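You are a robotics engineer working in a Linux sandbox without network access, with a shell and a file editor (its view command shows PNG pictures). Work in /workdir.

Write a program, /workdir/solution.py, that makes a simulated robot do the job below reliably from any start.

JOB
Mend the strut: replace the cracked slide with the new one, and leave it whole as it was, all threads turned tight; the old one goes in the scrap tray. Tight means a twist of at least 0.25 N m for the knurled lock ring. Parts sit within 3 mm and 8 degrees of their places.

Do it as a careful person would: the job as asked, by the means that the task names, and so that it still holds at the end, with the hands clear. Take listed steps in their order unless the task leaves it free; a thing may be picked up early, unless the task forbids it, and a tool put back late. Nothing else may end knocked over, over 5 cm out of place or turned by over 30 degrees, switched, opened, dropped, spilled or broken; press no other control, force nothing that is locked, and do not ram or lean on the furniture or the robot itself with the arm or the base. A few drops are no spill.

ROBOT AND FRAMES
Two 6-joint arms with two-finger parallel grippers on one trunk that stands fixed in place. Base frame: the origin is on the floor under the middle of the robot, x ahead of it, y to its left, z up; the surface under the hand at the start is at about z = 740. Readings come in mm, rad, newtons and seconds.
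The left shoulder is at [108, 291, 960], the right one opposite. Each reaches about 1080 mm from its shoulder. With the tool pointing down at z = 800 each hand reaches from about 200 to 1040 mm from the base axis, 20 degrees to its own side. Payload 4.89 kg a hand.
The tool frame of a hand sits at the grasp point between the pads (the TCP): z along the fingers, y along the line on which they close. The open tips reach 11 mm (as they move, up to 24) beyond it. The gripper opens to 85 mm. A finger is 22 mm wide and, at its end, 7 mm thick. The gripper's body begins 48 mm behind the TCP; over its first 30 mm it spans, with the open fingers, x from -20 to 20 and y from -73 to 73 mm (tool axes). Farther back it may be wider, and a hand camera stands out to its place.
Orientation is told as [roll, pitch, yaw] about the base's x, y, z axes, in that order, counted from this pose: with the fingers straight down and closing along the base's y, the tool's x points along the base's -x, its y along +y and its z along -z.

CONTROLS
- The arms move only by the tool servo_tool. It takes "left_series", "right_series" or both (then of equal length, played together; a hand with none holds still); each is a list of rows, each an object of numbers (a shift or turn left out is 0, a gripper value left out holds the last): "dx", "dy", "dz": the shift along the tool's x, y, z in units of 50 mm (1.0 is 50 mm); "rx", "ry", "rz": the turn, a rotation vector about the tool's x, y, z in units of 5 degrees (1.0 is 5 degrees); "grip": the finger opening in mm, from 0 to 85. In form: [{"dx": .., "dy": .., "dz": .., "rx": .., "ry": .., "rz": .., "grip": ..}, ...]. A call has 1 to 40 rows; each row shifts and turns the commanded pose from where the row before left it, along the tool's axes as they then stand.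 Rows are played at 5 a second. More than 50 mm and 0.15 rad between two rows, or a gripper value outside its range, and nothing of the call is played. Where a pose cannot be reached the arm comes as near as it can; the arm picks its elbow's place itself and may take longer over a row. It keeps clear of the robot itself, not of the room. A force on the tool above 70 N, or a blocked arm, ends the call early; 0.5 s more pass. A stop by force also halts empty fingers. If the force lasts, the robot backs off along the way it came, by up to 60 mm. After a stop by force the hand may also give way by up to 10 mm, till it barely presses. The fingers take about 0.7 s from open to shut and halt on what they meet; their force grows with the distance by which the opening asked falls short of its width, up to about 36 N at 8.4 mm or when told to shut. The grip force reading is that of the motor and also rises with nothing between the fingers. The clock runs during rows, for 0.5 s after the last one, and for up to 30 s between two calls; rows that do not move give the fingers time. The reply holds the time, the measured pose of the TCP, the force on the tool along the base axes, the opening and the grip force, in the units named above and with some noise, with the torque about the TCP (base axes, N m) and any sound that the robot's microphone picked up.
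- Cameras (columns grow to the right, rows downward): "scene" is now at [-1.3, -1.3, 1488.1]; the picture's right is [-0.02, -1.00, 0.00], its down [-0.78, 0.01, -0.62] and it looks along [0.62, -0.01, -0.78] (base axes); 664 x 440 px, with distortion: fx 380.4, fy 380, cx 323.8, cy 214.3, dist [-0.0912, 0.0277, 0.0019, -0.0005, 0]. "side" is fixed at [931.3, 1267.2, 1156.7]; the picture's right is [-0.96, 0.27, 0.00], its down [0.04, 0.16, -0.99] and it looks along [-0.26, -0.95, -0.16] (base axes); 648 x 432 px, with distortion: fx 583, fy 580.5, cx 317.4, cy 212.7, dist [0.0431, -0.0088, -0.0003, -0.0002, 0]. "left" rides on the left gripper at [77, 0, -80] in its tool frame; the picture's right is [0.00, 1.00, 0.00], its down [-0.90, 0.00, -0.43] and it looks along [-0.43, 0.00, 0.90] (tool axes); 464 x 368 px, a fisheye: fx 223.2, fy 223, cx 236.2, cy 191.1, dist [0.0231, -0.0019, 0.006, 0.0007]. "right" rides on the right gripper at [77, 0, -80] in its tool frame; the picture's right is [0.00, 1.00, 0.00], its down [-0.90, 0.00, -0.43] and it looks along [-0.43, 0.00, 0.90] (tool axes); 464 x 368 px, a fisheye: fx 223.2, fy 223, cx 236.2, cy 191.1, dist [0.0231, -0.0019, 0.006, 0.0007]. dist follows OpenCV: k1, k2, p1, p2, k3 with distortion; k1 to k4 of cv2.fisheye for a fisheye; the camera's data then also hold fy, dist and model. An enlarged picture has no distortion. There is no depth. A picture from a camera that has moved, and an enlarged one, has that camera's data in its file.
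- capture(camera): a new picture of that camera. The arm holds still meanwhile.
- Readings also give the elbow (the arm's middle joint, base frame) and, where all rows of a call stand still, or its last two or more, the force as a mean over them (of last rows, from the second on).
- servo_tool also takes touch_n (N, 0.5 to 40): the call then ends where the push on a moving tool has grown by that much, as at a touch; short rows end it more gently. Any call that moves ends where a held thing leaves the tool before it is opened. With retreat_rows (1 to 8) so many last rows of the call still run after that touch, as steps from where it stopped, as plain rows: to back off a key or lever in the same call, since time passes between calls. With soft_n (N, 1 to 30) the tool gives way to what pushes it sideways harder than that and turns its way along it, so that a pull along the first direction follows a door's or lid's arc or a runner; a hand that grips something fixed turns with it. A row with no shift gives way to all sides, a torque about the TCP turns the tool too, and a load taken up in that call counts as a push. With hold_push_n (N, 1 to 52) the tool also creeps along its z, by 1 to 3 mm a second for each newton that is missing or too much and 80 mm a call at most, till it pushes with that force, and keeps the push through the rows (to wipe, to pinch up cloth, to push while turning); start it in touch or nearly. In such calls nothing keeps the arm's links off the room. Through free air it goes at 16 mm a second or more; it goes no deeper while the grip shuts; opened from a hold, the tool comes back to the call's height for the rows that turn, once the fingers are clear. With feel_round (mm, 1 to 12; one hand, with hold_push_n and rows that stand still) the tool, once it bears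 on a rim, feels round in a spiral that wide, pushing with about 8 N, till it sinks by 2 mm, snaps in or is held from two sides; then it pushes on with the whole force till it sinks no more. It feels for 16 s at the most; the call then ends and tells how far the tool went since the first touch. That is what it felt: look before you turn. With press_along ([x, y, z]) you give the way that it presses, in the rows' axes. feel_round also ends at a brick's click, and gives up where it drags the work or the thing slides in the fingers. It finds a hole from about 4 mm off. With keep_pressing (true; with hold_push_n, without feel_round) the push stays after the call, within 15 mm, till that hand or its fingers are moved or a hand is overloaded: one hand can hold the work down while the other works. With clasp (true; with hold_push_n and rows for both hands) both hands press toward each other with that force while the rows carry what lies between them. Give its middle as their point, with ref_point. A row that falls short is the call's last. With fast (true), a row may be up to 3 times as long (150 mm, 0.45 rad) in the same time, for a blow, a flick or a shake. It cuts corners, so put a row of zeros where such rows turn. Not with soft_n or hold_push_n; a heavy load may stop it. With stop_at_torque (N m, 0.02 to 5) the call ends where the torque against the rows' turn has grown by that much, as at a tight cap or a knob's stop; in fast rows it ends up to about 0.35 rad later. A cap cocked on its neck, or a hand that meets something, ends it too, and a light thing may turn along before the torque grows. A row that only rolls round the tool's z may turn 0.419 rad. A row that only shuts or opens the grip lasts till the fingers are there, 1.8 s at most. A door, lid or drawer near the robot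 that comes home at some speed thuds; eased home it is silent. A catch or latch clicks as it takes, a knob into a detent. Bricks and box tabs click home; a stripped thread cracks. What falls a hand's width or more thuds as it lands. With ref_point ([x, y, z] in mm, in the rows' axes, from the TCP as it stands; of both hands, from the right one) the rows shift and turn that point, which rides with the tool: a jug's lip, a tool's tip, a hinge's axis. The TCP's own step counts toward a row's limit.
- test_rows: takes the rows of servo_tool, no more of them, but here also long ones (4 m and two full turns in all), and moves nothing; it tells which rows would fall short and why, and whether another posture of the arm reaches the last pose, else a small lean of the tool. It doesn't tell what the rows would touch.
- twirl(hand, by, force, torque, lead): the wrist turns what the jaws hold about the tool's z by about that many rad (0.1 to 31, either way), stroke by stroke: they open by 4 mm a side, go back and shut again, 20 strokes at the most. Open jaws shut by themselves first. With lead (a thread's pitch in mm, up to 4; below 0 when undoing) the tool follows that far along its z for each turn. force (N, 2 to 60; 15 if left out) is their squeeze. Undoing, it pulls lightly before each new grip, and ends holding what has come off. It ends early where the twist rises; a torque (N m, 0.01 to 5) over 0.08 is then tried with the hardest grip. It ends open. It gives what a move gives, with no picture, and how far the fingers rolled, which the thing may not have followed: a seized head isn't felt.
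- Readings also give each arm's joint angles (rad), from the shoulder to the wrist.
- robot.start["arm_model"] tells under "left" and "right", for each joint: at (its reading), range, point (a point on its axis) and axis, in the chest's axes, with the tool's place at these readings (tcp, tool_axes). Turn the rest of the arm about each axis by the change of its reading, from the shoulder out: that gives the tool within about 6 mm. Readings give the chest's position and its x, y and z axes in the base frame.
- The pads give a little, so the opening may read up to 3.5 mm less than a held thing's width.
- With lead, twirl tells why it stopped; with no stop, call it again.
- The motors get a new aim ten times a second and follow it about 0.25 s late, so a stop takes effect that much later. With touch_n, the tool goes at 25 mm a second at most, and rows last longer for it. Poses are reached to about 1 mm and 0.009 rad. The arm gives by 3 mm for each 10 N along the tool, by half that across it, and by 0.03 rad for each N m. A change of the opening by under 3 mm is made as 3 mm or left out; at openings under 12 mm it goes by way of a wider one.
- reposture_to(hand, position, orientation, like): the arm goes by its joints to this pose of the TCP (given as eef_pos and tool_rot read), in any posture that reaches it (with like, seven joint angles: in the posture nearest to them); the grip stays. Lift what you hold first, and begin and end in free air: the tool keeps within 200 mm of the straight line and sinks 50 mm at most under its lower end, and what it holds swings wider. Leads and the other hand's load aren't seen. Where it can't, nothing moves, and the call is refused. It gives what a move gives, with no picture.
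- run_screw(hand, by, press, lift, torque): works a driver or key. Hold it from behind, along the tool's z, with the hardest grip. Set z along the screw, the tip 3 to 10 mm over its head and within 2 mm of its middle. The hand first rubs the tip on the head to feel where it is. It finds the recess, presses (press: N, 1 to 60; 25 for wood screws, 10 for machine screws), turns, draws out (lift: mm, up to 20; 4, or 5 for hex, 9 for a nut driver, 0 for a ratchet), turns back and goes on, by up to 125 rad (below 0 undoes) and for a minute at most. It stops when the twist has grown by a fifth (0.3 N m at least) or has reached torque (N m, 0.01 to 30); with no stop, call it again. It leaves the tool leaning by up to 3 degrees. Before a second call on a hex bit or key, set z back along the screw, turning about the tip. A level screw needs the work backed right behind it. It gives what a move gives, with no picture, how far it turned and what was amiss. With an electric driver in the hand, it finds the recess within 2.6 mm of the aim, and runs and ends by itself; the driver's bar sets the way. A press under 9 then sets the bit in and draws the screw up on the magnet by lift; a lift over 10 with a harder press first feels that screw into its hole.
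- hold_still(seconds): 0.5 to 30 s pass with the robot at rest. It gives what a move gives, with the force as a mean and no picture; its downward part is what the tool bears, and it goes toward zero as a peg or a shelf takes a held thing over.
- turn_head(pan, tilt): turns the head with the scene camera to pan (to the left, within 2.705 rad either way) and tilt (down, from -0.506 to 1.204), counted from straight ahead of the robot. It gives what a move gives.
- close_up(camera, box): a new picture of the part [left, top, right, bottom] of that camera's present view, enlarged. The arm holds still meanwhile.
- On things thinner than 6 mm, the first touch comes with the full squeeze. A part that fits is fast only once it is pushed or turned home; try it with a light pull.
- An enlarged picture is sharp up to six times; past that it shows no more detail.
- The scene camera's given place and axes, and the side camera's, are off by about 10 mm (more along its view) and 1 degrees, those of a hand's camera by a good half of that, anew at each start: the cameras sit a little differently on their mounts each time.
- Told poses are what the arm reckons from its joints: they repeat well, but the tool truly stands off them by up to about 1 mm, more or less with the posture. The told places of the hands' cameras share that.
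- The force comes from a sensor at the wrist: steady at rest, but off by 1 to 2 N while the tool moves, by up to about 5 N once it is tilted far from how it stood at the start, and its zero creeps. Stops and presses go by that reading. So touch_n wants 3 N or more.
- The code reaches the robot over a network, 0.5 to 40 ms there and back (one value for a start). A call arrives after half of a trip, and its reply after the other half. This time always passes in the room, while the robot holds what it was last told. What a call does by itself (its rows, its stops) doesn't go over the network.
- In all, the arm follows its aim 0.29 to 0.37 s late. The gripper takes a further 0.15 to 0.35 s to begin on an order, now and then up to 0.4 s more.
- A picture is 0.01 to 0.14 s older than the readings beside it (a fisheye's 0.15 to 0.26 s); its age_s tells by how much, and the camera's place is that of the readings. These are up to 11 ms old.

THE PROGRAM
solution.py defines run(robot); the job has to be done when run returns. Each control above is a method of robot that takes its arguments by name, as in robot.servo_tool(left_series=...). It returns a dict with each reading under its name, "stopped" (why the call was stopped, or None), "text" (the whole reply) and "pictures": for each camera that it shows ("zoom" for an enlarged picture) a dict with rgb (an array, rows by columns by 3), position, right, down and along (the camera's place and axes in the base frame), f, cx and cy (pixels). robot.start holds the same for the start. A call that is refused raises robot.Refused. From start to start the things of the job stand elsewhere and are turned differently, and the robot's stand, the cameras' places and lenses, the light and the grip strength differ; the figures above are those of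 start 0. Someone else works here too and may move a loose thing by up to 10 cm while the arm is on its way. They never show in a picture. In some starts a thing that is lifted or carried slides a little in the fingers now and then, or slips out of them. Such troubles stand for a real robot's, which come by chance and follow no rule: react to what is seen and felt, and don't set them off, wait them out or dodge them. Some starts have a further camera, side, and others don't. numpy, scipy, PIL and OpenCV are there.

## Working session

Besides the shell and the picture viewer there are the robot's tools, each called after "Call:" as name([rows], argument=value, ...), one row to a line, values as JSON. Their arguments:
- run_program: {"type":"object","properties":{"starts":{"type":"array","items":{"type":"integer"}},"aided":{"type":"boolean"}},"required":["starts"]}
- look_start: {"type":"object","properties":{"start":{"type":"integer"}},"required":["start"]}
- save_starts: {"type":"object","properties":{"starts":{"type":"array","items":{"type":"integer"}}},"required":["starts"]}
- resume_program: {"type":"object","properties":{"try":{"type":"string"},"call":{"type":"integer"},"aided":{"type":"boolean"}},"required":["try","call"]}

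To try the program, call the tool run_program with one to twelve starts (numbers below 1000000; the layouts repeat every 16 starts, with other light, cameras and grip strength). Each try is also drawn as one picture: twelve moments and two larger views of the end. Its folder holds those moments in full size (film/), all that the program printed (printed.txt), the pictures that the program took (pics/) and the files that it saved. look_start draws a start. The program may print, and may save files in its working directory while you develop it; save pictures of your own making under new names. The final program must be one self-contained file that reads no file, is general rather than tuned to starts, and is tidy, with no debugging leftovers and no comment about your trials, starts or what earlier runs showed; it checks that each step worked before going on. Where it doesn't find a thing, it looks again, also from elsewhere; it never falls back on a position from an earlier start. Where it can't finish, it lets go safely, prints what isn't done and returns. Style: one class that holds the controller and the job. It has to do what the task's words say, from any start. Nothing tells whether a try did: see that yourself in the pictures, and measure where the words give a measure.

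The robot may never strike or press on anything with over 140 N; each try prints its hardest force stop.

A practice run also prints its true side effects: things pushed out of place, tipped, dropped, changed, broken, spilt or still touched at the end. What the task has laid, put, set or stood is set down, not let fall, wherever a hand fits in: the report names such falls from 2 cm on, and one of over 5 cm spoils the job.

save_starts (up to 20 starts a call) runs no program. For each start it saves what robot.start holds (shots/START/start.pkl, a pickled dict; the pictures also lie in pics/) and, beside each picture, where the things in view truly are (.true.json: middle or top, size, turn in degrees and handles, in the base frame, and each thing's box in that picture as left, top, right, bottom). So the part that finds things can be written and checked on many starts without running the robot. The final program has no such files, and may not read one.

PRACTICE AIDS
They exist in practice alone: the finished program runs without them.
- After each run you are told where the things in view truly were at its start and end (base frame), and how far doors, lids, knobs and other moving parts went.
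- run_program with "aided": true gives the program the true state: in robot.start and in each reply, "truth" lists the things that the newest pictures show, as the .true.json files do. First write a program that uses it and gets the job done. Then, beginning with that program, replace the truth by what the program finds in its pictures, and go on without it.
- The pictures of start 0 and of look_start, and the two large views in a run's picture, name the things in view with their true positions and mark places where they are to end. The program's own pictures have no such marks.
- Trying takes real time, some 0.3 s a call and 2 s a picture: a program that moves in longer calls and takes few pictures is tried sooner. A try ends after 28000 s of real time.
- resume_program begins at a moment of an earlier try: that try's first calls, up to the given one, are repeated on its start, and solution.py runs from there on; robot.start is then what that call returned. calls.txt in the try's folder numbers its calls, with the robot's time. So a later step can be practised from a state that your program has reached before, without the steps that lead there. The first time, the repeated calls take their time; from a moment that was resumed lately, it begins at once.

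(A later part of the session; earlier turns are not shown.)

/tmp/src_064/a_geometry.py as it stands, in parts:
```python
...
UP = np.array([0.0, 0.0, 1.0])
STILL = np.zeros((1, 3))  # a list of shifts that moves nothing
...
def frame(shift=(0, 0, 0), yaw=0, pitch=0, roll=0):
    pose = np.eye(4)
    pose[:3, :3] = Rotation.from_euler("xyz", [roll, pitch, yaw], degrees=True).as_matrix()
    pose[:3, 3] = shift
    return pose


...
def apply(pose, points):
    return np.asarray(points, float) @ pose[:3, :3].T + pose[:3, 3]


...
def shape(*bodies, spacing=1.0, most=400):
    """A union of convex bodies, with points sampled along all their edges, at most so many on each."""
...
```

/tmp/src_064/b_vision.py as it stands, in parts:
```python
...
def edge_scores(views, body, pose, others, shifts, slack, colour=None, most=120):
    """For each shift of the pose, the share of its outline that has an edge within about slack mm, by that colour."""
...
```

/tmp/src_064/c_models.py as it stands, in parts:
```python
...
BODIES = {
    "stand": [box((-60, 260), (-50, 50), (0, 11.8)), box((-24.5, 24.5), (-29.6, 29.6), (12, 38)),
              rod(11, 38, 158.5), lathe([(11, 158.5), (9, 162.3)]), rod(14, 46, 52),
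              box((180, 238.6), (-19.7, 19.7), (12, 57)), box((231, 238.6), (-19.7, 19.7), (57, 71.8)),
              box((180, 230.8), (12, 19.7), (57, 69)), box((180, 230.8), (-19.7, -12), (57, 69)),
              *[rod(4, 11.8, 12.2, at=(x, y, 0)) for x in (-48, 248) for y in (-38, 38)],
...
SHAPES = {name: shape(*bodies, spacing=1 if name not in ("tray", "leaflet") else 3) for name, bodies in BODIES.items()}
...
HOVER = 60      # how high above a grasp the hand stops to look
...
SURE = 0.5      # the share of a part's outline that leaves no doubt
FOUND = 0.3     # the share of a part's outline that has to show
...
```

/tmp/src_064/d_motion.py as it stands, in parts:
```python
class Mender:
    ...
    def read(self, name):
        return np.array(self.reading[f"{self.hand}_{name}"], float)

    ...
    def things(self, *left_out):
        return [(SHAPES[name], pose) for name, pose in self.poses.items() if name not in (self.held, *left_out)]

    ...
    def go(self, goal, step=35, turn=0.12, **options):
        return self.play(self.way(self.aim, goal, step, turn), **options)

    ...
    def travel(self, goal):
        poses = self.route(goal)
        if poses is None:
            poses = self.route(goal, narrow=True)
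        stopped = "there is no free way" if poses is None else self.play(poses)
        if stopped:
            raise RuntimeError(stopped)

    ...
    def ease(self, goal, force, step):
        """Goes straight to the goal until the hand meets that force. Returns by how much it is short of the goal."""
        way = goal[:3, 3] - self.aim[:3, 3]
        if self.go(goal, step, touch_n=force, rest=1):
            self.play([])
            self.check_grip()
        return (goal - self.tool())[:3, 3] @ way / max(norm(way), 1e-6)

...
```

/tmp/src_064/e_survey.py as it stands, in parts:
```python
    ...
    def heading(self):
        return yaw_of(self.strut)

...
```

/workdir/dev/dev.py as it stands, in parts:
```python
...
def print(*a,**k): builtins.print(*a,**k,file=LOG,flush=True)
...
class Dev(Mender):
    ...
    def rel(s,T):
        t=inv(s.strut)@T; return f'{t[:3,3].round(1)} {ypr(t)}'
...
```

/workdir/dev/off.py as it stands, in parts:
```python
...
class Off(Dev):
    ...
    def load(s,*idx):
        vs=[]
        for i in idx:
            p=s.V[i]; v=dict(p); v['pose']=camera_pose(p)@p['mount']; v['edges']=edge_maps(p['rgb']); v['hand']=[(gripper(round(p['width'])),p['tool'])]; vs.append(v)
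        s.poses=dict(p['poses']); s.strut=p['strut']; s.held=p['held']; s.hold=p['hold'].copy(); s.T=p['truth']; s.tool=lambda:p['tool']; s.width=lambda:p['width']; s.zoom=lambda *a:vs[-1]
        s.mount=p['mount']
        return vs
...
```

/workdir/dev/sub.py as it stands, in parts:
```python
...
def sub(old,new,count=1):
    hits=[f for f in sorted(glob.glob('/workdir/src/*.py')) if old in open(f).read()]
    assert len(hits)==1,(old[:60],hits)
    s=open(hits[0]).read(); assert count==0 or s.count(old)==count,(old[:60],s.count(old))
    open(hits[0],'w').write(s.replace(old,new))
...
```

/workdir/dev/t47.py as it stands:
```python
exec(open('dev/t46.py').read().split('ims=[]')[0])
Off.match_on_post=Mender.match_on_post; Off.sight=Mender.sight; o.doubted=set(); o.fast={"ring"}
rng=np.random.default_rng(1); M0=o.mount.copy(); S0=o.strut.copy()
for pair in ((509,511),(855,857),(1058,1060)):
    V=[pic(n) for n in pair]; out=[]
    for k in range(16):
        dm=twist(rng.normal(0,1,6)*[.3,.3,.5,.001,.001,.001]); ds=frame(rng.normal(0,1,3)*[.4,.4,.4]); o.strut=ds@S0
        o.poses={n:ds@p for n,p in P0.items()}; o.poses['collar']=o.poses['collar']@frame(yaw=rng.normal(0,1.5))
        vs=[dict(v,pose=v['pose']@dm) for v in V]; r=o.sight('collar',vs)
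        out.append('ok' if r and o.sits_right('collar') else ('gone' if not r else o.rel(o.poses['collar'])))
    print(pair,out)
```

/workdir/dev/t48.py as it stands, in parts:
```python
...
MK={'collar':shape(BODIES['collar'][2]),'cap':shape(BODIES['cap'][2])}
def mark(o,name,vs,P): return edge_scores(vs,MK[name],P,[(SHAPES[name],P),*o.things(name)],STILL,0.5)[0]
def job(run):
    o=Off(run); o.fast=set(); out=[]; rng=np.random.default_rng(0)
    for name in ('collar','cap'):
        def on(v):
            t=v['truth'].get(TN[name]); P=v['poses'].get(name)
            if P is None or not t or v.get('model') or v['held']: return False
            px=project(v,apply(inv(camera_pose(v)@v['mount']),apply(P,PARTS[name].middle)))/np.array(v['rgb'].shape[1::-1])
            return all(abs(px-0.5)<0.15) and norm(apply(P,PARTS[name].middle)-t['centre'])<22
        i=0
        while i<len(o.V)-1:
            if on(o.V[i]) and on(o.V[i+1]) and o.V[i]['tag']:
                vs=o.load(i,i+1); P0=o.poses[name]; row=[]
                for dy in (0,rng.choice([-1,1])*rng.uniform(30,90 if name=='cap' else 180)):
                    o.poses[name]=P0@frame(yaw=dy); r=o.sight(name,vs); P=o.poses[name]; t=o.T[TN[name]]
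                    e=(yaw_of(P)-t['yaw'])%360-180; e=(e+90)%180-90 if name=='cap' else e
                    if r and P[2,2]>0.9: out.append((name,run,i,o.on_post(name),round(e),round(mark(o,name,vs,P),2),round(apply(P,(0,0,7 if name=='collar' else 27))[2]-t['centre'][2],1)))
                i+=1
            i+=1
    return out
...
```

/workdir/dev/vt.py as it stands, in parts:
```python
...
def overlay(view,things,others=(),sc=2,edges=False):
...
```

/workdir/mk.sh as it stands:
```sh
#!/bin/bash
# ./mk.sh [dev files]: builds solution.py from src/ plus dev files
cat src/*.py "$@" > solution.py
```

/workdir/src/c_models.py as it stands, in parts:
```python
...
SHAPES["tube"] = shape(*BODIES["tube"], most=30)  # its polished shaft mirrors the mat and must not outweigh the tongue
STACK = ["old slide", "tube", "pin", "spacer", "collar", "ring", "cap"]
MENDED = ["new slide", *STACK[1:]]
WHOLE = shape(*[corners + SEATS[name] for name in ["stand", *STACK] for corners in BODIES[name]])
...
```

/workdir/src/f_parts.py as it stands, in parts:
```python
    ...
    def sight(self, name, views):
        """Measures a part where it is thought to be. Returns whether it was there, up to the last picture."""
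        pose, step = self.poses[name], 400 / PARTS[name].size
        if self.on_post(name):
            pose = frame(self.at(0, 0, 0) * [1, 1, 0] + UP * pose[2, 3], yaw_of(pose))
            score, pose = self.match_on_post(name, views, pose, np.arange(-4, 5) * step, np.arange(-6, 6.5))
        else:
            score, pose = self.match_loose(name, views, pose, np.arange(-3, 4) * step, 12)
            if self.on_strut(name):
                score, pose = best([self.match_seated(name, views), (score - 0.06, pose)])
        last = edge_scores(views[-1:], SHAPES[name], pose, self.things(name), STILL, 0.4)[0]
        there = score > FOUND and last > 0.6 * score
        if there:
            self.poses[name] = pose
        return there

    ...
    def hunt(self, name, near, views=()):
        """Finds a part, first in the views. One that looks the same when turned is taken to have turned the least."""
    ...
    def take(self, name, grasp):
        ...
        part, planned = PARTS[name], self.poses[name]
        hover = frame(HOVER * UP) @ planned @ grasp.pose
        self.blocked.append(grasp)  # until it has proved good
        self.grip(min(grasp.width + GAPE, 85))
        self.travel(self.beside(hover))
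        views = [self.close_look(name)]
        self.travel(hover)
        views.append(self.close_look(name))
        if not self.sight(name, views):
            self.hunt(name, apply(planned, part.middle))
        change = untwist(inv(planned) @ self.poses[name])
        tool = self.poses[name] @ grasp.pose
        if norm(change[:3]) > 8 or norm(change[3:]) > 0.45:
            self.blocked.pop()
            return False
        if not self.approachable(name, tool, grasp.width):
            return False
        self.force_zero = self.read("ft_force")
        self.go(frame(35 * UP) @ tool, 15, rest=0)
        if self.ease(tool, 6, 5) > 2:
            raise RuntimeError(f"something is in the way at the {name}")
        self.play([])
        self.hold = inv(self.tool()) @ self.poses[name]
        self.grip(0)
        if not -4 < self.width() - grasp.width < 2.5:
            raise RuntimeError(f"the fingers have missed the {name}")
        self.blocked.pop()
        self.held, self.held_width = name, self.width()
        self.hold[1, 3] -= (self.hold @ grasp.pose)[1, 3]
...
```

```bash
cd /workdir && grep -n -i "collar" runs/065_start128/log.txt | cut -c1-170 | head -50; cat > /tmp/v.py <<'EOF'
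exec(open('dev/off.py').read())
o=Off('065_start128'); o.fast=set(); ims=[]
for i in (21,105,108,110):
    vs=o.load(i,i+1); print(i,o.V[i]['tag'],o.V[i+1]['tag'],o.rel(o.poses['collar']),o.V[i]['truth']['strap collar']['yaw']-o.heading(),o.V[i+1]['truth']['strap collar']['yaw']-o.heading())
    ims.append(np.vstack([cv2.resize(overlay(v,[(SHAPES['collar'],o.poses['collar'])],sc=1),(400,400)) for v in vs]))
cv2.imwrite('view/a.png',np.hstack(ims)[...,::-1])
EOF
python3 /tmp/v.py
```

```text
22:== 193s remove collar
23:    post collar 0.49 [ -0.1   0.3 104.1] [-0.9  0.1 -0. ] err [-12.6 -11.1   0.3] 100 tilt 0
24:    sight collar [ -0.1   0.3 104.1] [-0.9  0.1 -0. ] err [-12.6 -11.1   0.3] 100 tilt 0
26:collar: something is in the way at the collar
28:== 208s remove collar
29:    post collar 0.67 [  0.3  -0.2 104.1] [20.  -0.1  0. ] err [-12.3 -14.6   0.3] 121 tilt 0
30:    sight collar [  0.3  -0.2 104.1] [20.  -0.1  0. ] err [-12.3 -14.6   0.3] 121 tilt 0
32:collar: something is in the way at the collar
34:== 226s remove collar
35:    post collar 0.45 [  0.1  -0.8 104. ] [9.6 0.1 0.2] err [-13.  -13.4   0.3] 110 tilt 0
36:    sight collar [  0.1  -0.8 104. ] [9.6 0.1 0.2] err [-13.  -13.4   0.3] 110 tilt 0
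85:== 576s install collar
86:    loose collar 0.54 [120.5 151.    1.1] [-3.  -0.1  0.2] err [-15.  -10.2   1.1] 109 tilt 0
87:    sight collar [120.5 151.    1.1] [-3.  -0.1  0.2] err [-15.  -10.2   1.1] 109 tilt 0
89:    post collar 0.44 [  0.2  -0.9 104.1] [-8.2  0.1  0.1] err [-15.   -9.6   0.3] 105 tilt 0
90:    sight collar [  0.2  -0.9 104.1] [-8.2  0.1  0.1] err [-15.   -9.6   0.3] 105 tilt 0
91:collar: the collar does not sit right
93:== 617s install collar
94:    post collar 0.47 [  0.   -0.9 104. ] [-13.4   0.1  -0. ] err [-15.   -8.7   0.3] 100 tilt 0
95:    sight collar [  0.   -0.9 104. ] [-13.4   0.1  -0. ] err [-15.   -8.7   0.3] 100 tilt 0
96:    inhand collar [0.5  0.35] [-0.1 -0.  -0.2 -0.  -0.1 -0. ]
98:    post collar 0.46 [  0.1  -0.7 104. ] [-8.3  0.1  0. ] err [-12.9 -10.1   0.3] 94 tilt 0
99:    sight collar [  0.1  -0.7 104. ] [-8.3  0.1  0. ] err [-12.9 -10.1   0.3] 94 tilt 0
100:collar: the collar does not sit right
102:== 654s install collar
103:    post collar 0.44 [  0.1  -0.7 104.1] [-14.1   0.1  -0. ] err [-12.7  -9.1   0.4] 88 tilt 0
104:    sight collar [  0.1  -0.7 104.1] [-14.1   0.1  -0. ] err [-12.7  -9.1   0.4] 88 tilt 0
106:collar: something is in the way at the collar
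108:== 667s install collar
109:    post collar 0.43 [ -0.2  -0.  104.1] [-1.3  0.   0. ] err [-13.4 -10.7   0.3] 101 tilt 0
110:    sight collar [ -0.2  -0.  104.1] [-1.3  0.   0. ] err [-13.4 -10.7   0.3] 101 tilt 0
112:collar: something is in the way at the collar
134:    post collar 0.00 [ 0.2 -0.1 99.3] [12.2  0.   0.1] err [-14.2 -13.2  -4.5] 115 tilt 0
135:    NOT THERE collar
136:    post collar 0.71 [  0.2  -0.1 104. ] [-103.9   -0.    -0.2] err [-1.6 -0.9  0.2] -1 tilt 0
137:    HUNT collar [  0.2  -0.1 104. ] [-103.9   -0.    -0.2] err [-1.6 -0.9  0.2] -1 tilt 0
155:== 1026s install collar
156:    post collar 0.63 [  0.7  -0.7 104.1] [-110.6    0.1   -0.2] err [ 0.  -1.9  0.3] -8 tilt 0
157:    sight collar [  0.7  -0.7 104.1] [-110.6    0.1   -0.2] err [ 0.  -1.9  0.3] -8 tilt 0
158:    inhand collar [0.38 0.33] [-0.7 -0.  -0.5  0.   0.2 -0. ]
160:    post collar 0.63 [  0.2  -0.4 104.1] [-10.   -0.1   0.1] err [-0.1  1.8  0.3] -16 tilt 0
161:    sight collar [  0.2  -0.4 104.1] [-10.   -0.1   0.1] err [-0.1  1.8  0.3] -16 tilt 0
162:collar: the collar does not sit right
164:== 1071s install collar
165:    post collar 0.63 [  0.4  -0.4 104.1] [-20.   -0.    0.1] err [0.6 3.5 0.3] -26 tilt 0
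166:    sight collar [  0.4  -0.4 104.1] [-20.   -0.    0.1] err [0.6 3.5 0.3] -26 tilt 0
167:    post collar 0.66 [  0.1  -0.2 104.1] [-3.7 -0.1  0.1] err [-0.4  0.9  0.3] -10 tilt 0
168:    sight collar [  0.1  -0.2 104.1] [-3.7 -0.1  0.1] err [-0.4  0.9  0.3] -10 tilt 0
170:    post collar 0.70 [  0.4  -0.1 104.1] [12.4 -0.   0.2] err [-0.5 -1.1  0.3] 1 tilt 0
171:    sight collar [  0.4  -0.1 104.1] [12.4 -0.   0.2] err [-0.5 -1.1  0.3] 1 tilt 0
21 remove collar remove collar [ -0.1   0.3 104.1] [-0.9  0.1 -0. ] 79.02786275933688 79.02786275933688
105 install collar install collar [  0.2  -0.1 104. ] [-103.9   -0.    -0.2] 77.02786275933688 77.02786275933688
108 install collar install collar [  0.9   0.2 105.5] [0.4 0.2 0.1] -173.97213724066313 -173.97213724066313
110 install collar install collar [  0.2  -0.4 104.1] [-10.   -0.1   0.1] -173.97213724066313 -173.97213724066313
```

View /workdir/view/a.png

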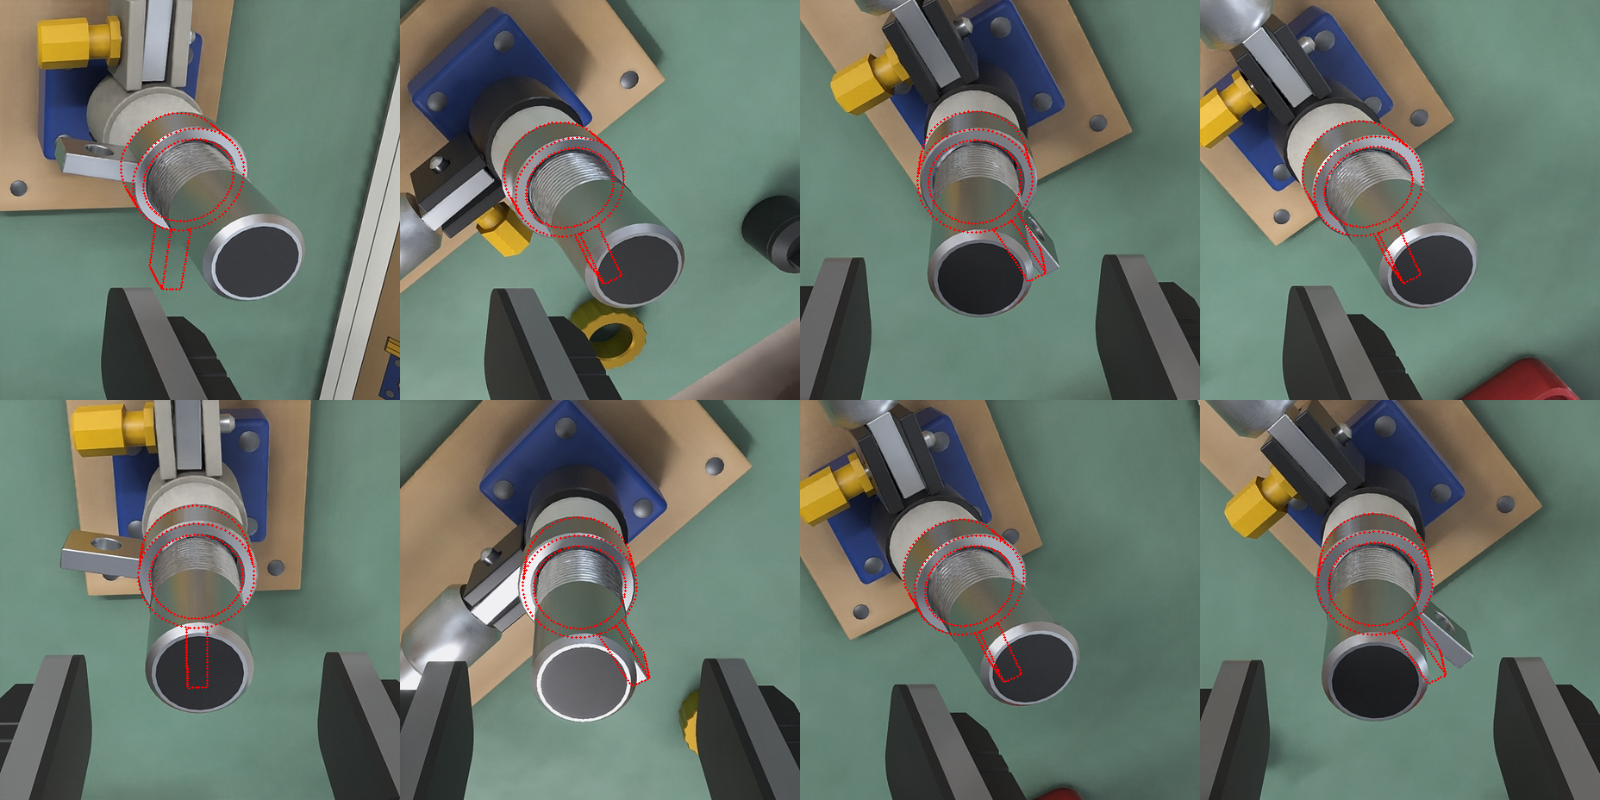

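```bash
cd /workdir && python3 - <<'EOF'
s=open('dev/t48.py').read()
s=s.replace("def mark(o,name,vs,P): return edge_scores(vs,MK[name],P,[(SHAPES[name],P),*o.things(name)],STILL,0.5)[0]","def mark(o,name,vs,P): return max(edge_scores([v],MK[name],P,[(SHAPES[name],P)],STILL,0.5)[0] for v in vs)")
s=s.replace("round(apply(P,(0,0,7 if name=='collar' else 27))[2]-t['centre'][2],1)))","round(apply(P,(0,0,7 if name=='collar' else 27))[2]-t['centre'][2],1),o.V[i]['tag']))")
s+='''
    for r in R:
        if abs(r[4])>4 and r[5]>0.35 or abs(r[4])<=4 and r[5]<0.55: print(r)
'''
open('dev/t48.py','w').write(s)
EOF
time timeout 400 python3 dev/t48.py $(cd runs; ls -d 065_* 062_start11[2-7] 057_start8[6-9] 057_start9[0-2]) 2>&1 | tail -40
```

```text
collar post right 76 [0.61, 0.62, 0.64, 0.66, 0.66, 0.67, 0.68, 0.68] 0.76 | wrong 71 [0.29, 0.29, 0.29, 0.31, 0.32, 0.32, 0.34, 0.35, 0.39, 0.42]
collar mat right 21 [0.7, 0.71, 0.73, 0.73, 0.75, 0.77, 0.78, 0.79] 0.81 | wrong 22 [0.11, 0.13, 0.14, 0.16, 0.16, 0.17, 0.18, 0.19, 0.22, 0.24]
cap post right 69 [0.81, 0.82, 0.82, 0.82, 0.82, 0.82, 0.83, 0.83] 0.86 | wrong 31 [0.25, 0.25, 0.25, 0.26, 0.27, 0.27, 0.27, 0.29, 0.29, 0.29]
cap mat right 28 [0.81, 0.81, 0.81, 0.82, 0.86, 0.86, 0.86, 0.87] 0.885 | wrong 14 [0.09, 0.09, 0.1, 0.1, 0.1, 0.1, 0.1, 0.12, 0.19, 0.31]
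[('collar', '062_start117', 111, np.False_, 0, np.float64(0.71), np.float64(-3.6), 'install collar')]
('collar', '057_start89', 76, np.True_, -178, np.float64(0.42), np.float64(-0.5), 'install ring')
('collar', '065_start128', 68, np.True_, -88, np.float64(0.39), np.float64(0.3), 'install collar')
real	1m51.834s
user	2m57.177s
sys	0m1.660s
```

```bash
cd /workdir && cat > /tmp/e.py <<'EOF'
exec(open('dev/sub.py').read())
sub('''STACK = ["old slide", "tube", "pin", "spacer", "collar", "ring", "cap"]
''','''MARKS = {name: shape(BODIES[name][2]) for name in ("collar", "cap")}  # the lug and the eye show how these are turned
STACK = ["old slide", "tube", "pin", "spacer", "collar", "ring", "cap"]
''')
sub('''        there = score > FOUND and last > 0.6 * score
''','''        marked = name not in MARKS or any(
            edge_scores([view], MARKS[name], pose, [(SHAPES[name], pose)], STILL, 0.5)[0] > SURE for view in views)
        there = score > FOUND and last > 0.6 * score and marked
''')
sub('''        self.force_zero = self.read("ft_force")
        self.go(frame(35 * UP) @ tool, 15, rest=0)
        if self.ease(tool, 6, 5) > 2:
''','''        if not there:
            self.travel(frame(HOVER * UP) @ tool)
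        self.force_zero = self.read("ft_force")
        self.go(frame(35 * UP) @ tool, 15, rest=0)
        if self.ease(tool, 6, 5) > 2:
''')
sub('''        if not self.sight(name, views):
            self.hunt(name, apply(planned, part.middle))
''','''        there = self.sight(name, views)
        if not there:
            self.hunt(name, apply(planned, part.middle))
''')
EOF
python3 /tmp/e.py; diff -r /tmp/src_064 src; time python3 dev/t47.py; cat src/d_motion.py
```

```text
diff -r /tmp/src_064/c_models.py src/c_models.py
35a36
> MARKS = {name: shape(BODIES[name][2]) for name in ("collar", "cap")}  # the lug and the eye show how these are turned
diff -r /tmp/src_064/f_parts.py src/f_parts.py
44c44,45
<         if abs(rise) < 3.5:
---
>         clamped = "ring" in self.fast and name not in UNFAST
>         if abs(rise) < 3.5 or clamped:
47c48
<             return best([seated, (score - 0.08, pose)])
---
>             return seated if clamped else best([seated, (score - 0.08, pose)])
89c90,92
<         there = score > FOUND and last > 0.6 * score
---
>         marked = name not in MARKS or any(
>             edge_scores([view], MARKS[name], pose, [(SHAPES[name], pose)], STILL, 0.5)[0] > SURE for view in views)
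>         there = score > FOUND and last > 0.6 * score and marked
329c332,333
<         if not self.sight(name, views):
---
>         there = self.sight(name, views)
>         if not there:
337a342,343
>         if not there:
>             self.travel(frame(HOVER * UP) @ tool)
(509, 511) ['ok', 'ok', 'ok', 'ok', 'ok', 'ok', 'ok', 'ok', 'ok', 'ok', 'ok', 'ok', 'ok', 'ok', 'ok', 'ok']
(855, 857) ['ok', 'ok', 'ok', 'ok', 'ok', 'ok', 'ok', 'gone', 'gone', 'ok', 'ok', 'ok', 'ok', 'ok', 'ok', 'ok']
(1058, 1060) ['ok', 'ok', 'ok', 'ok', 'ok', 'ok', 'ok', 'ok', 'ok', 'ok', 'ok', 'ok', 'ok', 'ok', 'ok', 'ok']


class Mender:
    """Drives one arm through the job."""

    def __init__(self, robot):
        self.robot = robot
        self.reading = robot.start
        self.hand = "left"
        self.aim = self.tool()
        self.settled = 1
        self.mount = np.eye(4)
        self.lens = None
        self.gain = None
        self.strut = None
        self.poses = {}
        self.held = None
        self.hold = np.eye(4)
        self.held_width = 0
        self.fast = set()
        self.threaded = True
        self.doubted = set()
        self.blocked = []
        self.force_zero = np.zeros(3)
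        self.room = None
        self.bench = None

    # ------------------------------------------------------------ readings

    def read(self, name):
        return np.array(self.reading[f"{self.hand}_{name}"], float)

    def tool(self):
        pose = frame(self.read("eef_pos"), *np.degrees(self.read("tool_rot"))[::-1])
        return pose @ DOWN

    def width(self):
        return float(self.read("gripper_width"))

    def use(self, hand):
        self.hand, self.settled = hand, 1
        self.aim = self.tool()

    # ------------------------------------------------------------ planning

    def side(self):
        return 1 if self.hand == "left" else -1

    def shoulder(self):
        return np.array(self.reading["chest position"]) + [60, self.side() * 420, 0]

    def posture(self, tool):
        return posture(tool, self.shoulder(), self.side())

    def things(self, *left_out):
        return [(SHAPES[name], pose) for name, pose in self.poses.items() if name not in (self.held, *left_out)]

    def clear(self, tool, width, margin, left_out=(), load=None, edge=FAR_EDGE):
        """Whether the arm reaches the pose, with the hand and its load (shape, pose in the hand) clear of all else."""
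        arm = self.posture(tool)
        if arm is None or abs(arm[0]) > 2.98 or (arm[1][:, 2] - arm[1][:, 3]).min() < BENCH + 6:
            return False
        hand = gripper(round(width))
        points = np.vstack([dots(hand, tool), *([dots(load[0], tool @ load[1], 200)] if load else [])])
        if points[:, 2].min() < self.strut[2, 3] + min(margin, 10):
            return False
        if (apply(inv(self.strut), arm[1][:, :3])[:, 1] - arm[1][:, 3]).min() < edge:
            return False
        for body, pose in self.things(*left_out):
            wide = 6 if body is SHAPES["leaflet"] else 0
            if (ball_gap(arm[1], body, pose) < margin + wide or gap(points, body, pose) < margin + wide
                    or gap(dots(body, pose), hand, tool) < margin):
                return False
        return True

    def way(self, start, goal, step=35, turn=0.12):
        """Poses along a straight way; the hand turns the way round that its last joint allows."""
        ends = []
        for tool in (start, goal):
            lean, spin = lean_and_spin(tool)
            arm = self.posture(tool)
            swing = np.arctan2(*(tool[:3, 3] - self.shoulder())[1::-1])
            near = swing - (arm[0] if arm else 0)
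            ends.append(np.r_[tool[:3, 3], lean, near + (spin - near + np.pi) % (2 * np.pi) - np.pi])
        change = ends[1] - ends[0]
        count = int(max(norm(change[:3]) / step, norm(change[3:]) / turn)) + 1
        return [twist(p[:6]) @ frame(yaw=np.degrees(p[6])) @ DOWN for p in np.linspace(*ends, count + 1)[1:]]

    def route(self, goal, narrow=False):
        """Up, across and down again, as low as the things on the way allow; None if there is no such way."""
        load = (SHAPES[self.held], self.hold) if self.held else None
        berth = 6 if narrow else 20 if load else 12

        def free(start, end, margin):
            return all(self.clear(pose, self.width(), margin(pose[:3, 3]), load=load, edge=-np.inf)
                       for pose in self.way(start, end, 20))

        def across(place):
            return min(berth, 0.3 * norm(place - self.aim[:3, 3]) - 3, 0.3 * norm(place - goal[:3, 3]) + 1)

        if not self.clear(goal, self.width(), 1, load=load):
            return None
        step, extras = goal[2, 3] - self.aim[2, 3], (0, 30, 60, 100, 150, 210, 280)
        level = [(max(step, 0) + extra, max(-step, 0) + extra) for extra in extras]
        for rises in level + sorted(product(extras, extras), key=sum):
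            first, second = (frame(rise * UP) @ pose for rise, pose in zip(rises, (self.aim, goal)))
            legs = [(self.aim, first, lambda _: -3), (first, second, across), (second, goal, lambda _: 1)]
            legs = [leg for leg in legs if norm(untwist(inv(leg[0]) @ leg[1])) > 1e-3]
            if all(free(*leg) for leg in legs):
                return [pose for start, end, _ in legs for pose in self.way(start, end)]
        return None

    # ------------------------------------------------------------ moving

    def play(self, poses, grip=None, rest=2, **options):
        """Leads the hand through the poses. Returns why it was stopped, or None."""
        poses = [*poses, *[poses[-1] if poses else self.aim] * rest]
        for first in range(0, len(poses), 40):
            batch = poses[first:first + 40]
            rows = [servo_row(before, pose, grip) for before, pose in zip([self.aim, *batch], batch)]
            self.reading = self.robot.servo_tool(**{self.hand + "_series": rows}, **options)
            self.aim = batch[-1]
            stopped = self.follow_aim("hold_push_n" in options)
            if "snap" in self.reading["text"]:
                self.fast.add("cap")
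            if self.held and "left the tool" in str(stopped):
                raise RuntimeError(f"the {self.held} has left the fingers")
            if stopped:
                return stopped
        return None

    def follow_aim(self, crept):
        """Keeps track of the commanded pose, which the rows count from."""
        tool = self.tool()
        force = tool[:3, :3].T @ self.force()
        loaded = norm(force) > 6
        if loaded:
            tool = tool @ frame(-force * [0.15, 0.15, 0.3])
        error = untwist(inv(self.aim) @ tool)
        stopped = self.reading["stopped"]
        if not stopped and not crept and (norm(error[:3]) > 5 or norm(error[3:]) > 0.06):
            stopped = "fell short"
        if stopped or crept:
            self.aim, self.settled = tool, 1
        elif not loaded:
            self.settled = min(self.settled + 1, 5)
            self.aim = self.aim @ twist(error / self.settled)
        return stopped

    def go(self, goal, step=35, turn=0.12, **options):
        return self.play(self.way(self.aim, goal, step, turn), **options)

    def spin(self, goal, step, **options):
        """Turns the hand about its own axis in steps of that many rad, and then settles at the goal."""
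        way = self.way(self.aim, goal, turn=step)
        angles = np.cumsum([untwist(inv(a) @ b)[5] for a, b in zip([self.aim, *way], way)])
        return self.play([*[self.aim @ frame(yaw=np.degrees(angle)) for angle in angles], goal], rest=1, **options)

    def shift(self, by, step=35, **options):
        return self.go(frame(by) @ self.aim, step, **options)

    def grip(self, width):
        return self.play([], grip=width, rest=1)

    def travel(self, goal):
        poses = self.route(goal)
        if poses is None:
            poses = self.route(goal, narrow=True)
        stopped = "there is no free way" if poses is None else self.play(poses)
        if stopped:
            raise RuntimeError(stopped)

    def force(self):
        return self.read("ft_force") - self.force_zero

    def ease(self, goal, force, step):
        """Goes straight to the goal until the hand meets that force. Returns by how much it is short of the goal."""
        way = goal[:3, 3] - self.aim[:3, 3]
        if self.go(goal, step, touch_n=force, rest=1):
            self.play([])
            self.check_grip()
        return (goal - self.tool())[:3, 3] @ way / max(norm(way), 1e-6)

    def eased_off(self, goal, way):
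        """The goal, shifted across the way by as much as the hand is being pushed aside."""
        force, way = self.force(), way / norm(way)
        return frame(np.clip(0.15 * (force - way * (force @ way)), -1.5, 1.5)) @ goal

    def feed(self, by, forces, step, slack):
        """Shifts the hand with these forces in turn, yielding sideways. Returns whether it arrived, within slack."""
        goal = frame(by) @ self.aim
        for force in forces:
            if self.ease(goal, force, step) < slack:
                return True
            goal = self.eased_off(goal, by)
        return False

    def check_grip(self):
        if self.held and self.width() < self.held_width - 5:
            raise RuntimeError(f"the {self.held} has left the fingers")

    # ------------------------------------------------------------ looking

    def view(self, picture):
        pose = camera_pose(picture) @ self.mount
        hand = [(gripper(round(self.width())), self.tool())]
        if self.gain is None:
            self.gain = balance(picture["rgb"])
        return dict(picture, pose=pose, hand=hand, gain=self.gain, edges=edge_maps(picture["rgb"]))

    def glance(self):
        picture = self.robot.capture(camera=self.hand)["pictures"][self.hand]
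        self.lens = dict(picture, pose=inv(self.tool()) @ camera_pose(picture))
        return self.view(picture)

    def eye(self, tool):
        return tool @ self.lens["pose"] @ self.mount

    def zoom(self, point, size):
        """An enlarged picture of about size mm round a point."""
        seen = apply(inv(self.eye(self.tool())), point)
        half = np.clip(self.lens["f"] * np.arctan2(size / 2, norm(seen)), 32, 150)
        limit = np.array(self.lens["rgb"].shape[1::-1])
        middle = np.clip(project(self.lens, seen), half, limit - half)
        corners = np.r_[middle - half, middle + half].astype(int).tolist()
        return self.view(self.robot.close_up(camera=self.hand, box=corners)["pictures"]["zoom"])

    def viewpoint(self, point, distance, yaw, pitch=0, roll=0):
        """The tool's pose that has the point before its camera, in the clear part of the picture."""
        tool = frame(yaw=yaw, pitch=pitch, roll=roll) @ DOWN
        tool[:3, 3] = point - apply(self.eye(tool), distance * np.array([0, -0.2, 0.98]))
        return tool

    def look_at(self, point, distance, yaw, size=None, pitch=0):
        """A picture of the point from above, leaning toward the robot if it has to; None if the arm can't get there."""
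        tool = self.viewpoint(point, distance, yaw, pitch)
        x, y = (point - self.shoulder())[:2]
        for lean in (0, 12, 24, 36):
            poses = self.route(turned(tool, point, np.array([y, -x, 0]) / np.hypot(x, y), lean))
            if poses is not None and not self.play(poses):
                return self.zoom(point, size) if size else self.glance()
        return None
real	0m22.340s
user	0m20.926s
sys	0m0.305s
```

```bash
cd /workdir && ./mk.sh dev/dev.py dev/x3.py && python3 -m py_compile solution.py && cat dev/x3.py
```

```text
def run(robot):
    m=Dev(robot); guarded(m,m.work)
```

Call:
run_program(starts=[128,129], aided=true)

```text
start 128: the program ran to its end; ended at 792 s after 418 calls; force stops 0; side effects: none; picture: runs/066_start128/film.png
truly, at the start (base frame, mm): new slide middle [885.0, 205.0, 755.0], turned 53.0 degrees; brace tube middle [777.0, 218.0, 808.0], turned -135.0 degrees; brace pin middle [703.0, 159.0, 808.0], turned -135.0 degrees; spacer sleeve middle [689.0, 131.0, 833.0], turned -135.0 degrees; strap collar middle [682.0, 124.0, 851.0], turned -135.0 degrees; knurled lock ring middle [689.0, 131.0, 866.0], turned -135.0 degrees; eye cap middle [689.0, 131.0, 907.0], turned -135.0 degrees; cracked slide middle [699.0, 140.0, 807.0], turned -135.0 degrees; scrap tray top [458.0, -53.0, 744.0], turned -129.0 degrees; scrap tray middle [458.0, -53.0, 755.0], turned -129.0 degrees; set screw box middle [679.0, -269.0, 762.0], turned -138.0 degrees
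truly, at the end (base frame, mm): new slide middle [699.0, 139.0, 807.0], turned -137.0 degrees; brace tube middle [778.0, 218.0, 808.0], turned -135.0 degrees; brace pin middle [703.0, 158.0, 808.0], turned -134.0 degrees; spacer sleeve middle [690.0, 131.0, 833.0], turned -135.0 degrees; strap collar middle [682.0, 123.0, 851.0], turned -136.0 degrees; knurled lock ring middle [689.0, 131.0, 866.0], turned -4.0 degrees; eye cap middle [689.0, 131.0, 907.0], turned -135.0 degrees; cracked slide middle [458.0, -55.0, 759.0], turned -135.0 degrees; scrap tray top [458.0, -53.0, 744.0], turned -129.0 degrees; scrap tray middle [458.0, -53.0, 755.0], turned -129.0 degrees; set screw box middle [679.0, -269.0, 762.0], turned -138.0 degrees; strut leaflet middle [857.0, -22.0, 873.0], turned -133.0 degrees

start 129: the program ran to its end; ended at 827 s after 418 calls; force stops 0; side effects: none; picture: runs/066_start129/film.png
truly, at the start (base frame, mm): new slide middle [1014.0, -188.0, 755.0], turned -25.0 degrees; brace tube middle [804.0, -195.0, 808.0], turned -180.0 degrees; brace pin middle [710.0, -184.0, 808.0], turned -180.0 degrees; spacer sleeve middle [680.0, -195.0, 833.0], turned -180.0 degrees; strap collar middle [670.0, -195.0, 851.0], turned -180.0 degrees; knurled lock ring middle [680.0, -195.0, 866.0], turned -180.0 degrees; eye cap middle [680.0, -195.0, 907.0], turned -180.0 degrees; cracked slide middle [694.0, -195.0, 807.0], turned -180.0 degrees; scrap tray top [386.0, -190.0, 744.0], turned -164.0 degrees; strut leaflet middle [713.0, -395.0, 873.0], turned 171.0 degrees; scrap tray middle [386.0, -190.0, 755.0], turned -164.0 degrees
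truly, at the end (base frame, mm): new slide middle [693.0, -196.0, 807.0], turned 178.0 degrees; brace tube middle [803.0, -196.0, 808.0], turned -180.0 degrees; brace pin middle [709.0, -184.0, 808.0], turned -179.0 degrees; spacer sleeve middle [680.0, -194.0, 833.0], turned -180.0 degrees; strap collar middle [670.0, -195.0, 851.0], turned 180.0 degrees; knurled lock ring middle [680.0, -195.0, 866.0], turned -151.0 degrees; eye cap middle [680.0, -195.0, 907.0], turned -179.0 degrees; cracked slide middle [387.0, -189.0, 759.0], turned -180.0 degrees; scrap tray top [386.0, -190.0, 744.0], turned -164.0 degrees; scrap tray middle [386.0, -190.0, 755.0], turned -164.0 degrees; set screw box middle [390.0, -470.0, 762.0], turned 177.0 degrees; strut leaflet middle [713.0, -395.0, 873.0], turned 171.0 degrees
```

```bash
cd /workdir; for r in 066_start128 066_start129; do echo "#### $r"; grep -v "^    \(post\|loose\|seated\|sight\)" runs/$r/log.txt | cut -c1-150; done; grep -i "collar" runs/066_start128/log.txt | cut -c1-140
```

```text
#### 066_start128
    HUNT new slide [204.1 -84.    0.9] [-172.1    0.3    0.3] err [-1.3 -1.4  1.1] -0 tilt 0
== 59s remove cap
80.7   play None: p [ -0.1   0.4 177.7] [0.4 0.  0.2] F [ 0.9  3.2 -1.9] Mz -0.02 w 30.4 heard: pop
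94.7   ease f3 short 4.8: p [-61.7 160.2  26.6] [-0.2  0.4 -0.2] F [0.2 0.4 0.3] Mz 0.02 w 30.4 
== 98s remove ring
156.8   ease f11 short 9.4: p [  1.9   2.1 148.1] [60.5 -0.1  0. ] F [ 0.2  0.5 -0.3] Mz 0.0 w 36.3 
171.6   ease f11 short 1.6: p [  0.5   0.9 155.4] [59.9 -0.1  0. ] F [ 2.2  2.1 -3. ] Mz -0.01 w 37.3 
189.9   ease f3 short 4.0: p [ 39.8 151.5  25.2] [0.1 0.1 0.1] F [0.3 0.1 0.2] Mz 0.04 w 37.0 
== 193s remove collar
223.3   ease f3 short 4.4: p [119.8 152.   26.4] [-0.4  0.2 -0.1] F [ 0.4  0.6 -0.4] Mz 0.01 w 30.4 
== 226s remove spacer
254.6   ease f3 short 4.2: p [-92.4  99.4  35. ] [ 0.1 -0.1  0.2] F [-0.3  0.1 -0.3] Mz 0.0 w 28.4 
== 258s remove pin
282.6   ease f3 short 4.2: p [-28.6 121.7  29.4] [-89.9  -7.2   0.1] F [-0.5  1.2 -0.5] Mz 0.02 w 14.9 
== 286s remove tube
311.0   ease f3 short 4.8: p [96.9 93.1 28.9] [-0.7 17.3  0.1] F [0.9 0.5 0.2] Mz 0.02 w 21.4 
== 316s scrap old slide
356.9   ease f3 short 4.2: p [-269.2   33.1   34.2] [ 0.3 24.9 -0.1] F [0.6 1.1 1.3] Mz 0.07 w 19.1 
== 374s install new slide
413.6   ease f3 short 5.4: p [40.5  0.3 83.3] [-0.1 24.9  0.2] F [0.9 1.5 1.9] Mz 0.08 w 19.1 
== 418s install tube
453.9   ease f3 short 6.6: p [95.6 -3.8 85.9] [ 4.2 15.9 15.2] F [ 0.8 -0.4  0.1] Mz 0.04 w 22.1 
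== 470s install pin
== 500s install spacer
532.6   ease f3 short 4.5: p [  0.3   0.1 117. ] [-0.  -0.2 -0.1] F [-0.8 -0.2  0.1] Mz 0.0 w 28.4 
== 538s install collar
570.1   ease f3 short 4.7: p [  0.1   0.1 130.2] [0.4 0.1 0.1] F [-0.3 -0.4  0.2] Mz 0.0 w 30.4 
== 575s install ring
604.9   ease f3 short 4.8: p [  0.4   0.8 147.8] [-0.   0.1  0.1] F [-3.   2.3  0.4] Mz 0.0 w 36.0 
687.3   play stopped in row 8 (left hand): the torque grew by the amount asked; the commanded pose is now the measured one: p [ -1.1   0.3 146.5] [10.
    twirl True the twist at the wrist rose to the torque asked for
== 711s install cap
736.7   ease f8 short 8.1: p [ -0.2   0.4 185.9] [-0.3  0.2 -0.1] F [-0.5 -0.4 -0.3] Mz 0.01 w 30.4 
738.7   ease f13 short 1.6: p [  0.    0.3 179.4] [-0.3  0.2  0.1] F [-0.8  5.   1.4] Mz 0.02 w 30.4 
743.7   ease f3 short 3.2: p [ -0.    0.5 168. ] [-0.3  0.2 -0.2] F [-1.1  0.5  0.8] Mz 0.01 w 30.4 
760.8   play None: p [  0.   -0.8 218.2] [-0.3 -0.2  0.1] F [-2.3  3.9 20.9] Mz 0.03 w 0.0 heard: snap
cpu 38 t 791.6 rss 386
#### 066_start129
    HUNT new slide [346.1   1.   -0.5] [154.9  -0.    0.1] err [ 0.1  0.3 -0.9] -0 tilt 0
== 66s remove cap
86.8   play None: p [  0.4  -0.2 177.4] [-0.4  0.1 -0.2] F [-0.2 -3.6 -1.2] Mz 0.0 w 30.5 heard: pop
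101.1   ease f3 short 4.6: p [-62.  160.2  26.6] [0.1 0.  0. ] F [-0.5  0.3  0.4] Mz 0.02 w 30.5 
== 104s remove ring
162.4   ease f11 short 9.7: p [ -0.7  -0.3 148. ] [150.   -0.2   0.1] F [-5.5 -2.7  0. ] Mz 0.01 w 36.0 
197.8   ease f3 short 4.0: p [ 40.3 152.   25. ] [ 0.1 -0.2  0.1] F [-0.3 -0.1  0.5] Mz 0.01 w 36.0 
== 201s remove collar
233.3   ease f3 short 4.5: p [120.3 152.4  26.1] [ 0.3  0.4 -0.1] F [-0.1 -0.2  0.5] Mz 0.02 w 30.5 
== 237s remove spacer
266.3   ease f3 short 4.3: p [-91.7 100.3  34.6] [-0.3 -0.5  0.1] F [-0.1  0.1  0.8] Mz 0.03 w 28.5 
== 270s remove pin
295.3   ease f3 short 4.0: p [-29.6 121.   28.1] [-90.3  -8.4  -0.3] F [-1.   0.2  0.4] Mz 0.04 w 15.2 
== 299s remove tube
325.3   ease f3 short 5.7: p [98.6 91.6 30.8] [ 0.3 17.3 -0.1] F [-0.9  1.4  0.3] Mz 0.07 w 22.0 
== 331s scrap old slide
372.1   ease f3 short 4.2: p [-266.9    4.9   34.1] [-0.2 24.8  0.2] F [-0.8  1.1  1.5] Mz 0.09 w 19.2 
== 390s install new slide
435.1   ease f3 short 4.1: p [38.5 -0.3 81.3] [-0.1 24.7 -0.2] F [-0.7  1.1  1.3] Mz 0.09 w 19.2 
== 440s install tube
476.5   ease f3 short 8.5: p [95.8 -4.8 87.8] [ 4.6 15.7 16.3] F [ 3.4  0.2 -1.7] Mz -0.02 w 22.0 
== 493s install pin
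== 526s install spacer
559.4   ease f3 short 4.7: p [  0.5  -0.3 117.3] [-0.1  0.   0.1] F [-0.4 -0.1  0.5] Mz 0.03 w 28.5 
== 565s install collar
599.0   ease f3 short 4.5: p [  0.6  -0.3 129.9] [-0.5  0.1 -0.3] F [-0.2 -0.1  0.5] Mz 0.02 w 30.5 
== 604s install ring
636.2   ease f3 short 4.7: p [  0.8  -0.8 147.8] [ 0.1 -0.1  0.1] F [-0.2  0.5  0.5] Mz 0.02 w 36.0 
720.9   play stopped in row 12 (right hand): the torque grew by the amount asked; the commanded pose is now the measured on: p [  0.1   1.1 146.8] [75
    twirl True the twist at the wrist rose to the torque asked for
== 747s install cap
776.8   ease f3 short 2.7: p [  0.1  -0.4 167.9] [ 0.3  0.  -0.1] F [-0.5  0.5  0.7] Mz 0.04 w 30.5 
794.1   play None: p [ -0.1   0.2 218.3] [-0.2 -0.2 -0.1] F [-4.  -0.7 21. ] Mz 0.03 w 0.0 heard: snap
cpu 40 t 827.4 rss 386
== 193s remove collar
    post collar 0.55 [  0.   -0.4 104.2] [-0.1  0.1  0.1] err [-1.2 -2.1  0.4] -0 tilt 0
    sight collar [  0.   -0.4 104.2] [-0.1  0.1  0.1] err [-1.2 -2.1  0.4] -0 tilt 0
== 538s install collar
    loose collar 0.72 [119.6 150.8   0.8] [-0.3 -0.2  0.1] err [-1.  -1.7  0.8] -0 tilt 0
    sight collar [119.6 150.8   0.8] [-0.3 -0.2  0.1] err [-1.  -1.7  0.8] -0 tilt 0
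    post collar 0.65 [ -0.4  -0.9 104.2] [-0.8  0.2  0.1] err [-0.9 -1.7  0.4] 0 tilt 0
    sight collar [ -0.4  -0.9 104.2] [-0.8  0.2  0.1] err [-0.9 -1.7  0.4] 0 tilt 0
    post collar 0.63 [ -0.5  -0.4 103.9] [-0.3 -0.   0.1] err [-1.  -1.3  0.1] 1 tilt 0
    sight collar [ -0.5  -0.4 103.9] [-0.3 -0.   0.1] err [-1.  -1.3  0.1] 1 tilt 0
```

```bash
cd /workdir && ./mk.sh && python3 -m py_compile solution.py && awk 'length>120' solution.py; diff dev/baseline_064.py solution.py; grep -n "open(\|pickle\|truth\|^class \|^import\|^from" solution.py; cp solution.py dev/baseline_067.py; cp -r src /tmp/src_067
```

```text
410a411
> MARKS = {name: shape(BODIES[name][2]) for name in ("collar", "cap")}  # the lug and the eye show how these are turned
1056c1057,1058
<         if abs(rise) < 3.5:
---
>         clamped = "ring" in self.fast and name not in UNFAST
>         if abs(rise) < 3.5 or clamped:
1059c1061
<             return best([seated, (score - 0.08, pose)])
---
>             return seated if clamped else best([seated, (score - 0.08, pose)])
1101c1103,1105
<         there = score > FOUND and last > 0.6 * score
---
>         marked = name not in MARKS or any(
>             edge_scores([view], MARKS[name], pose, [(SHAPES[name], pose)], STILL, 0.5)[0] > SURE for view in views)
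>         there = score > FOUND and last > 0.6 * score and marked
1341c1345,1346
<         if not self.sight(name, views):
---
>         there = self.sight(name, views)
>         if not there:
1349a1355,1356
>         if not there:
>             self.travel(frame(HOVER * UP) @ tool)
6:from collections import Counter, namedtuple
7:from contextlib import suppress
8:from functools import lru_cache
9:from itertools import chain, groupby, islice, product
11:import cv2
12:import numpy as np
13:from numpy.linalg import inv, norm
14:from scipy.spatial import ConvexHull, cKDTree
15:from scipy.spatial.transform import Rotation
665:class Mender:
```

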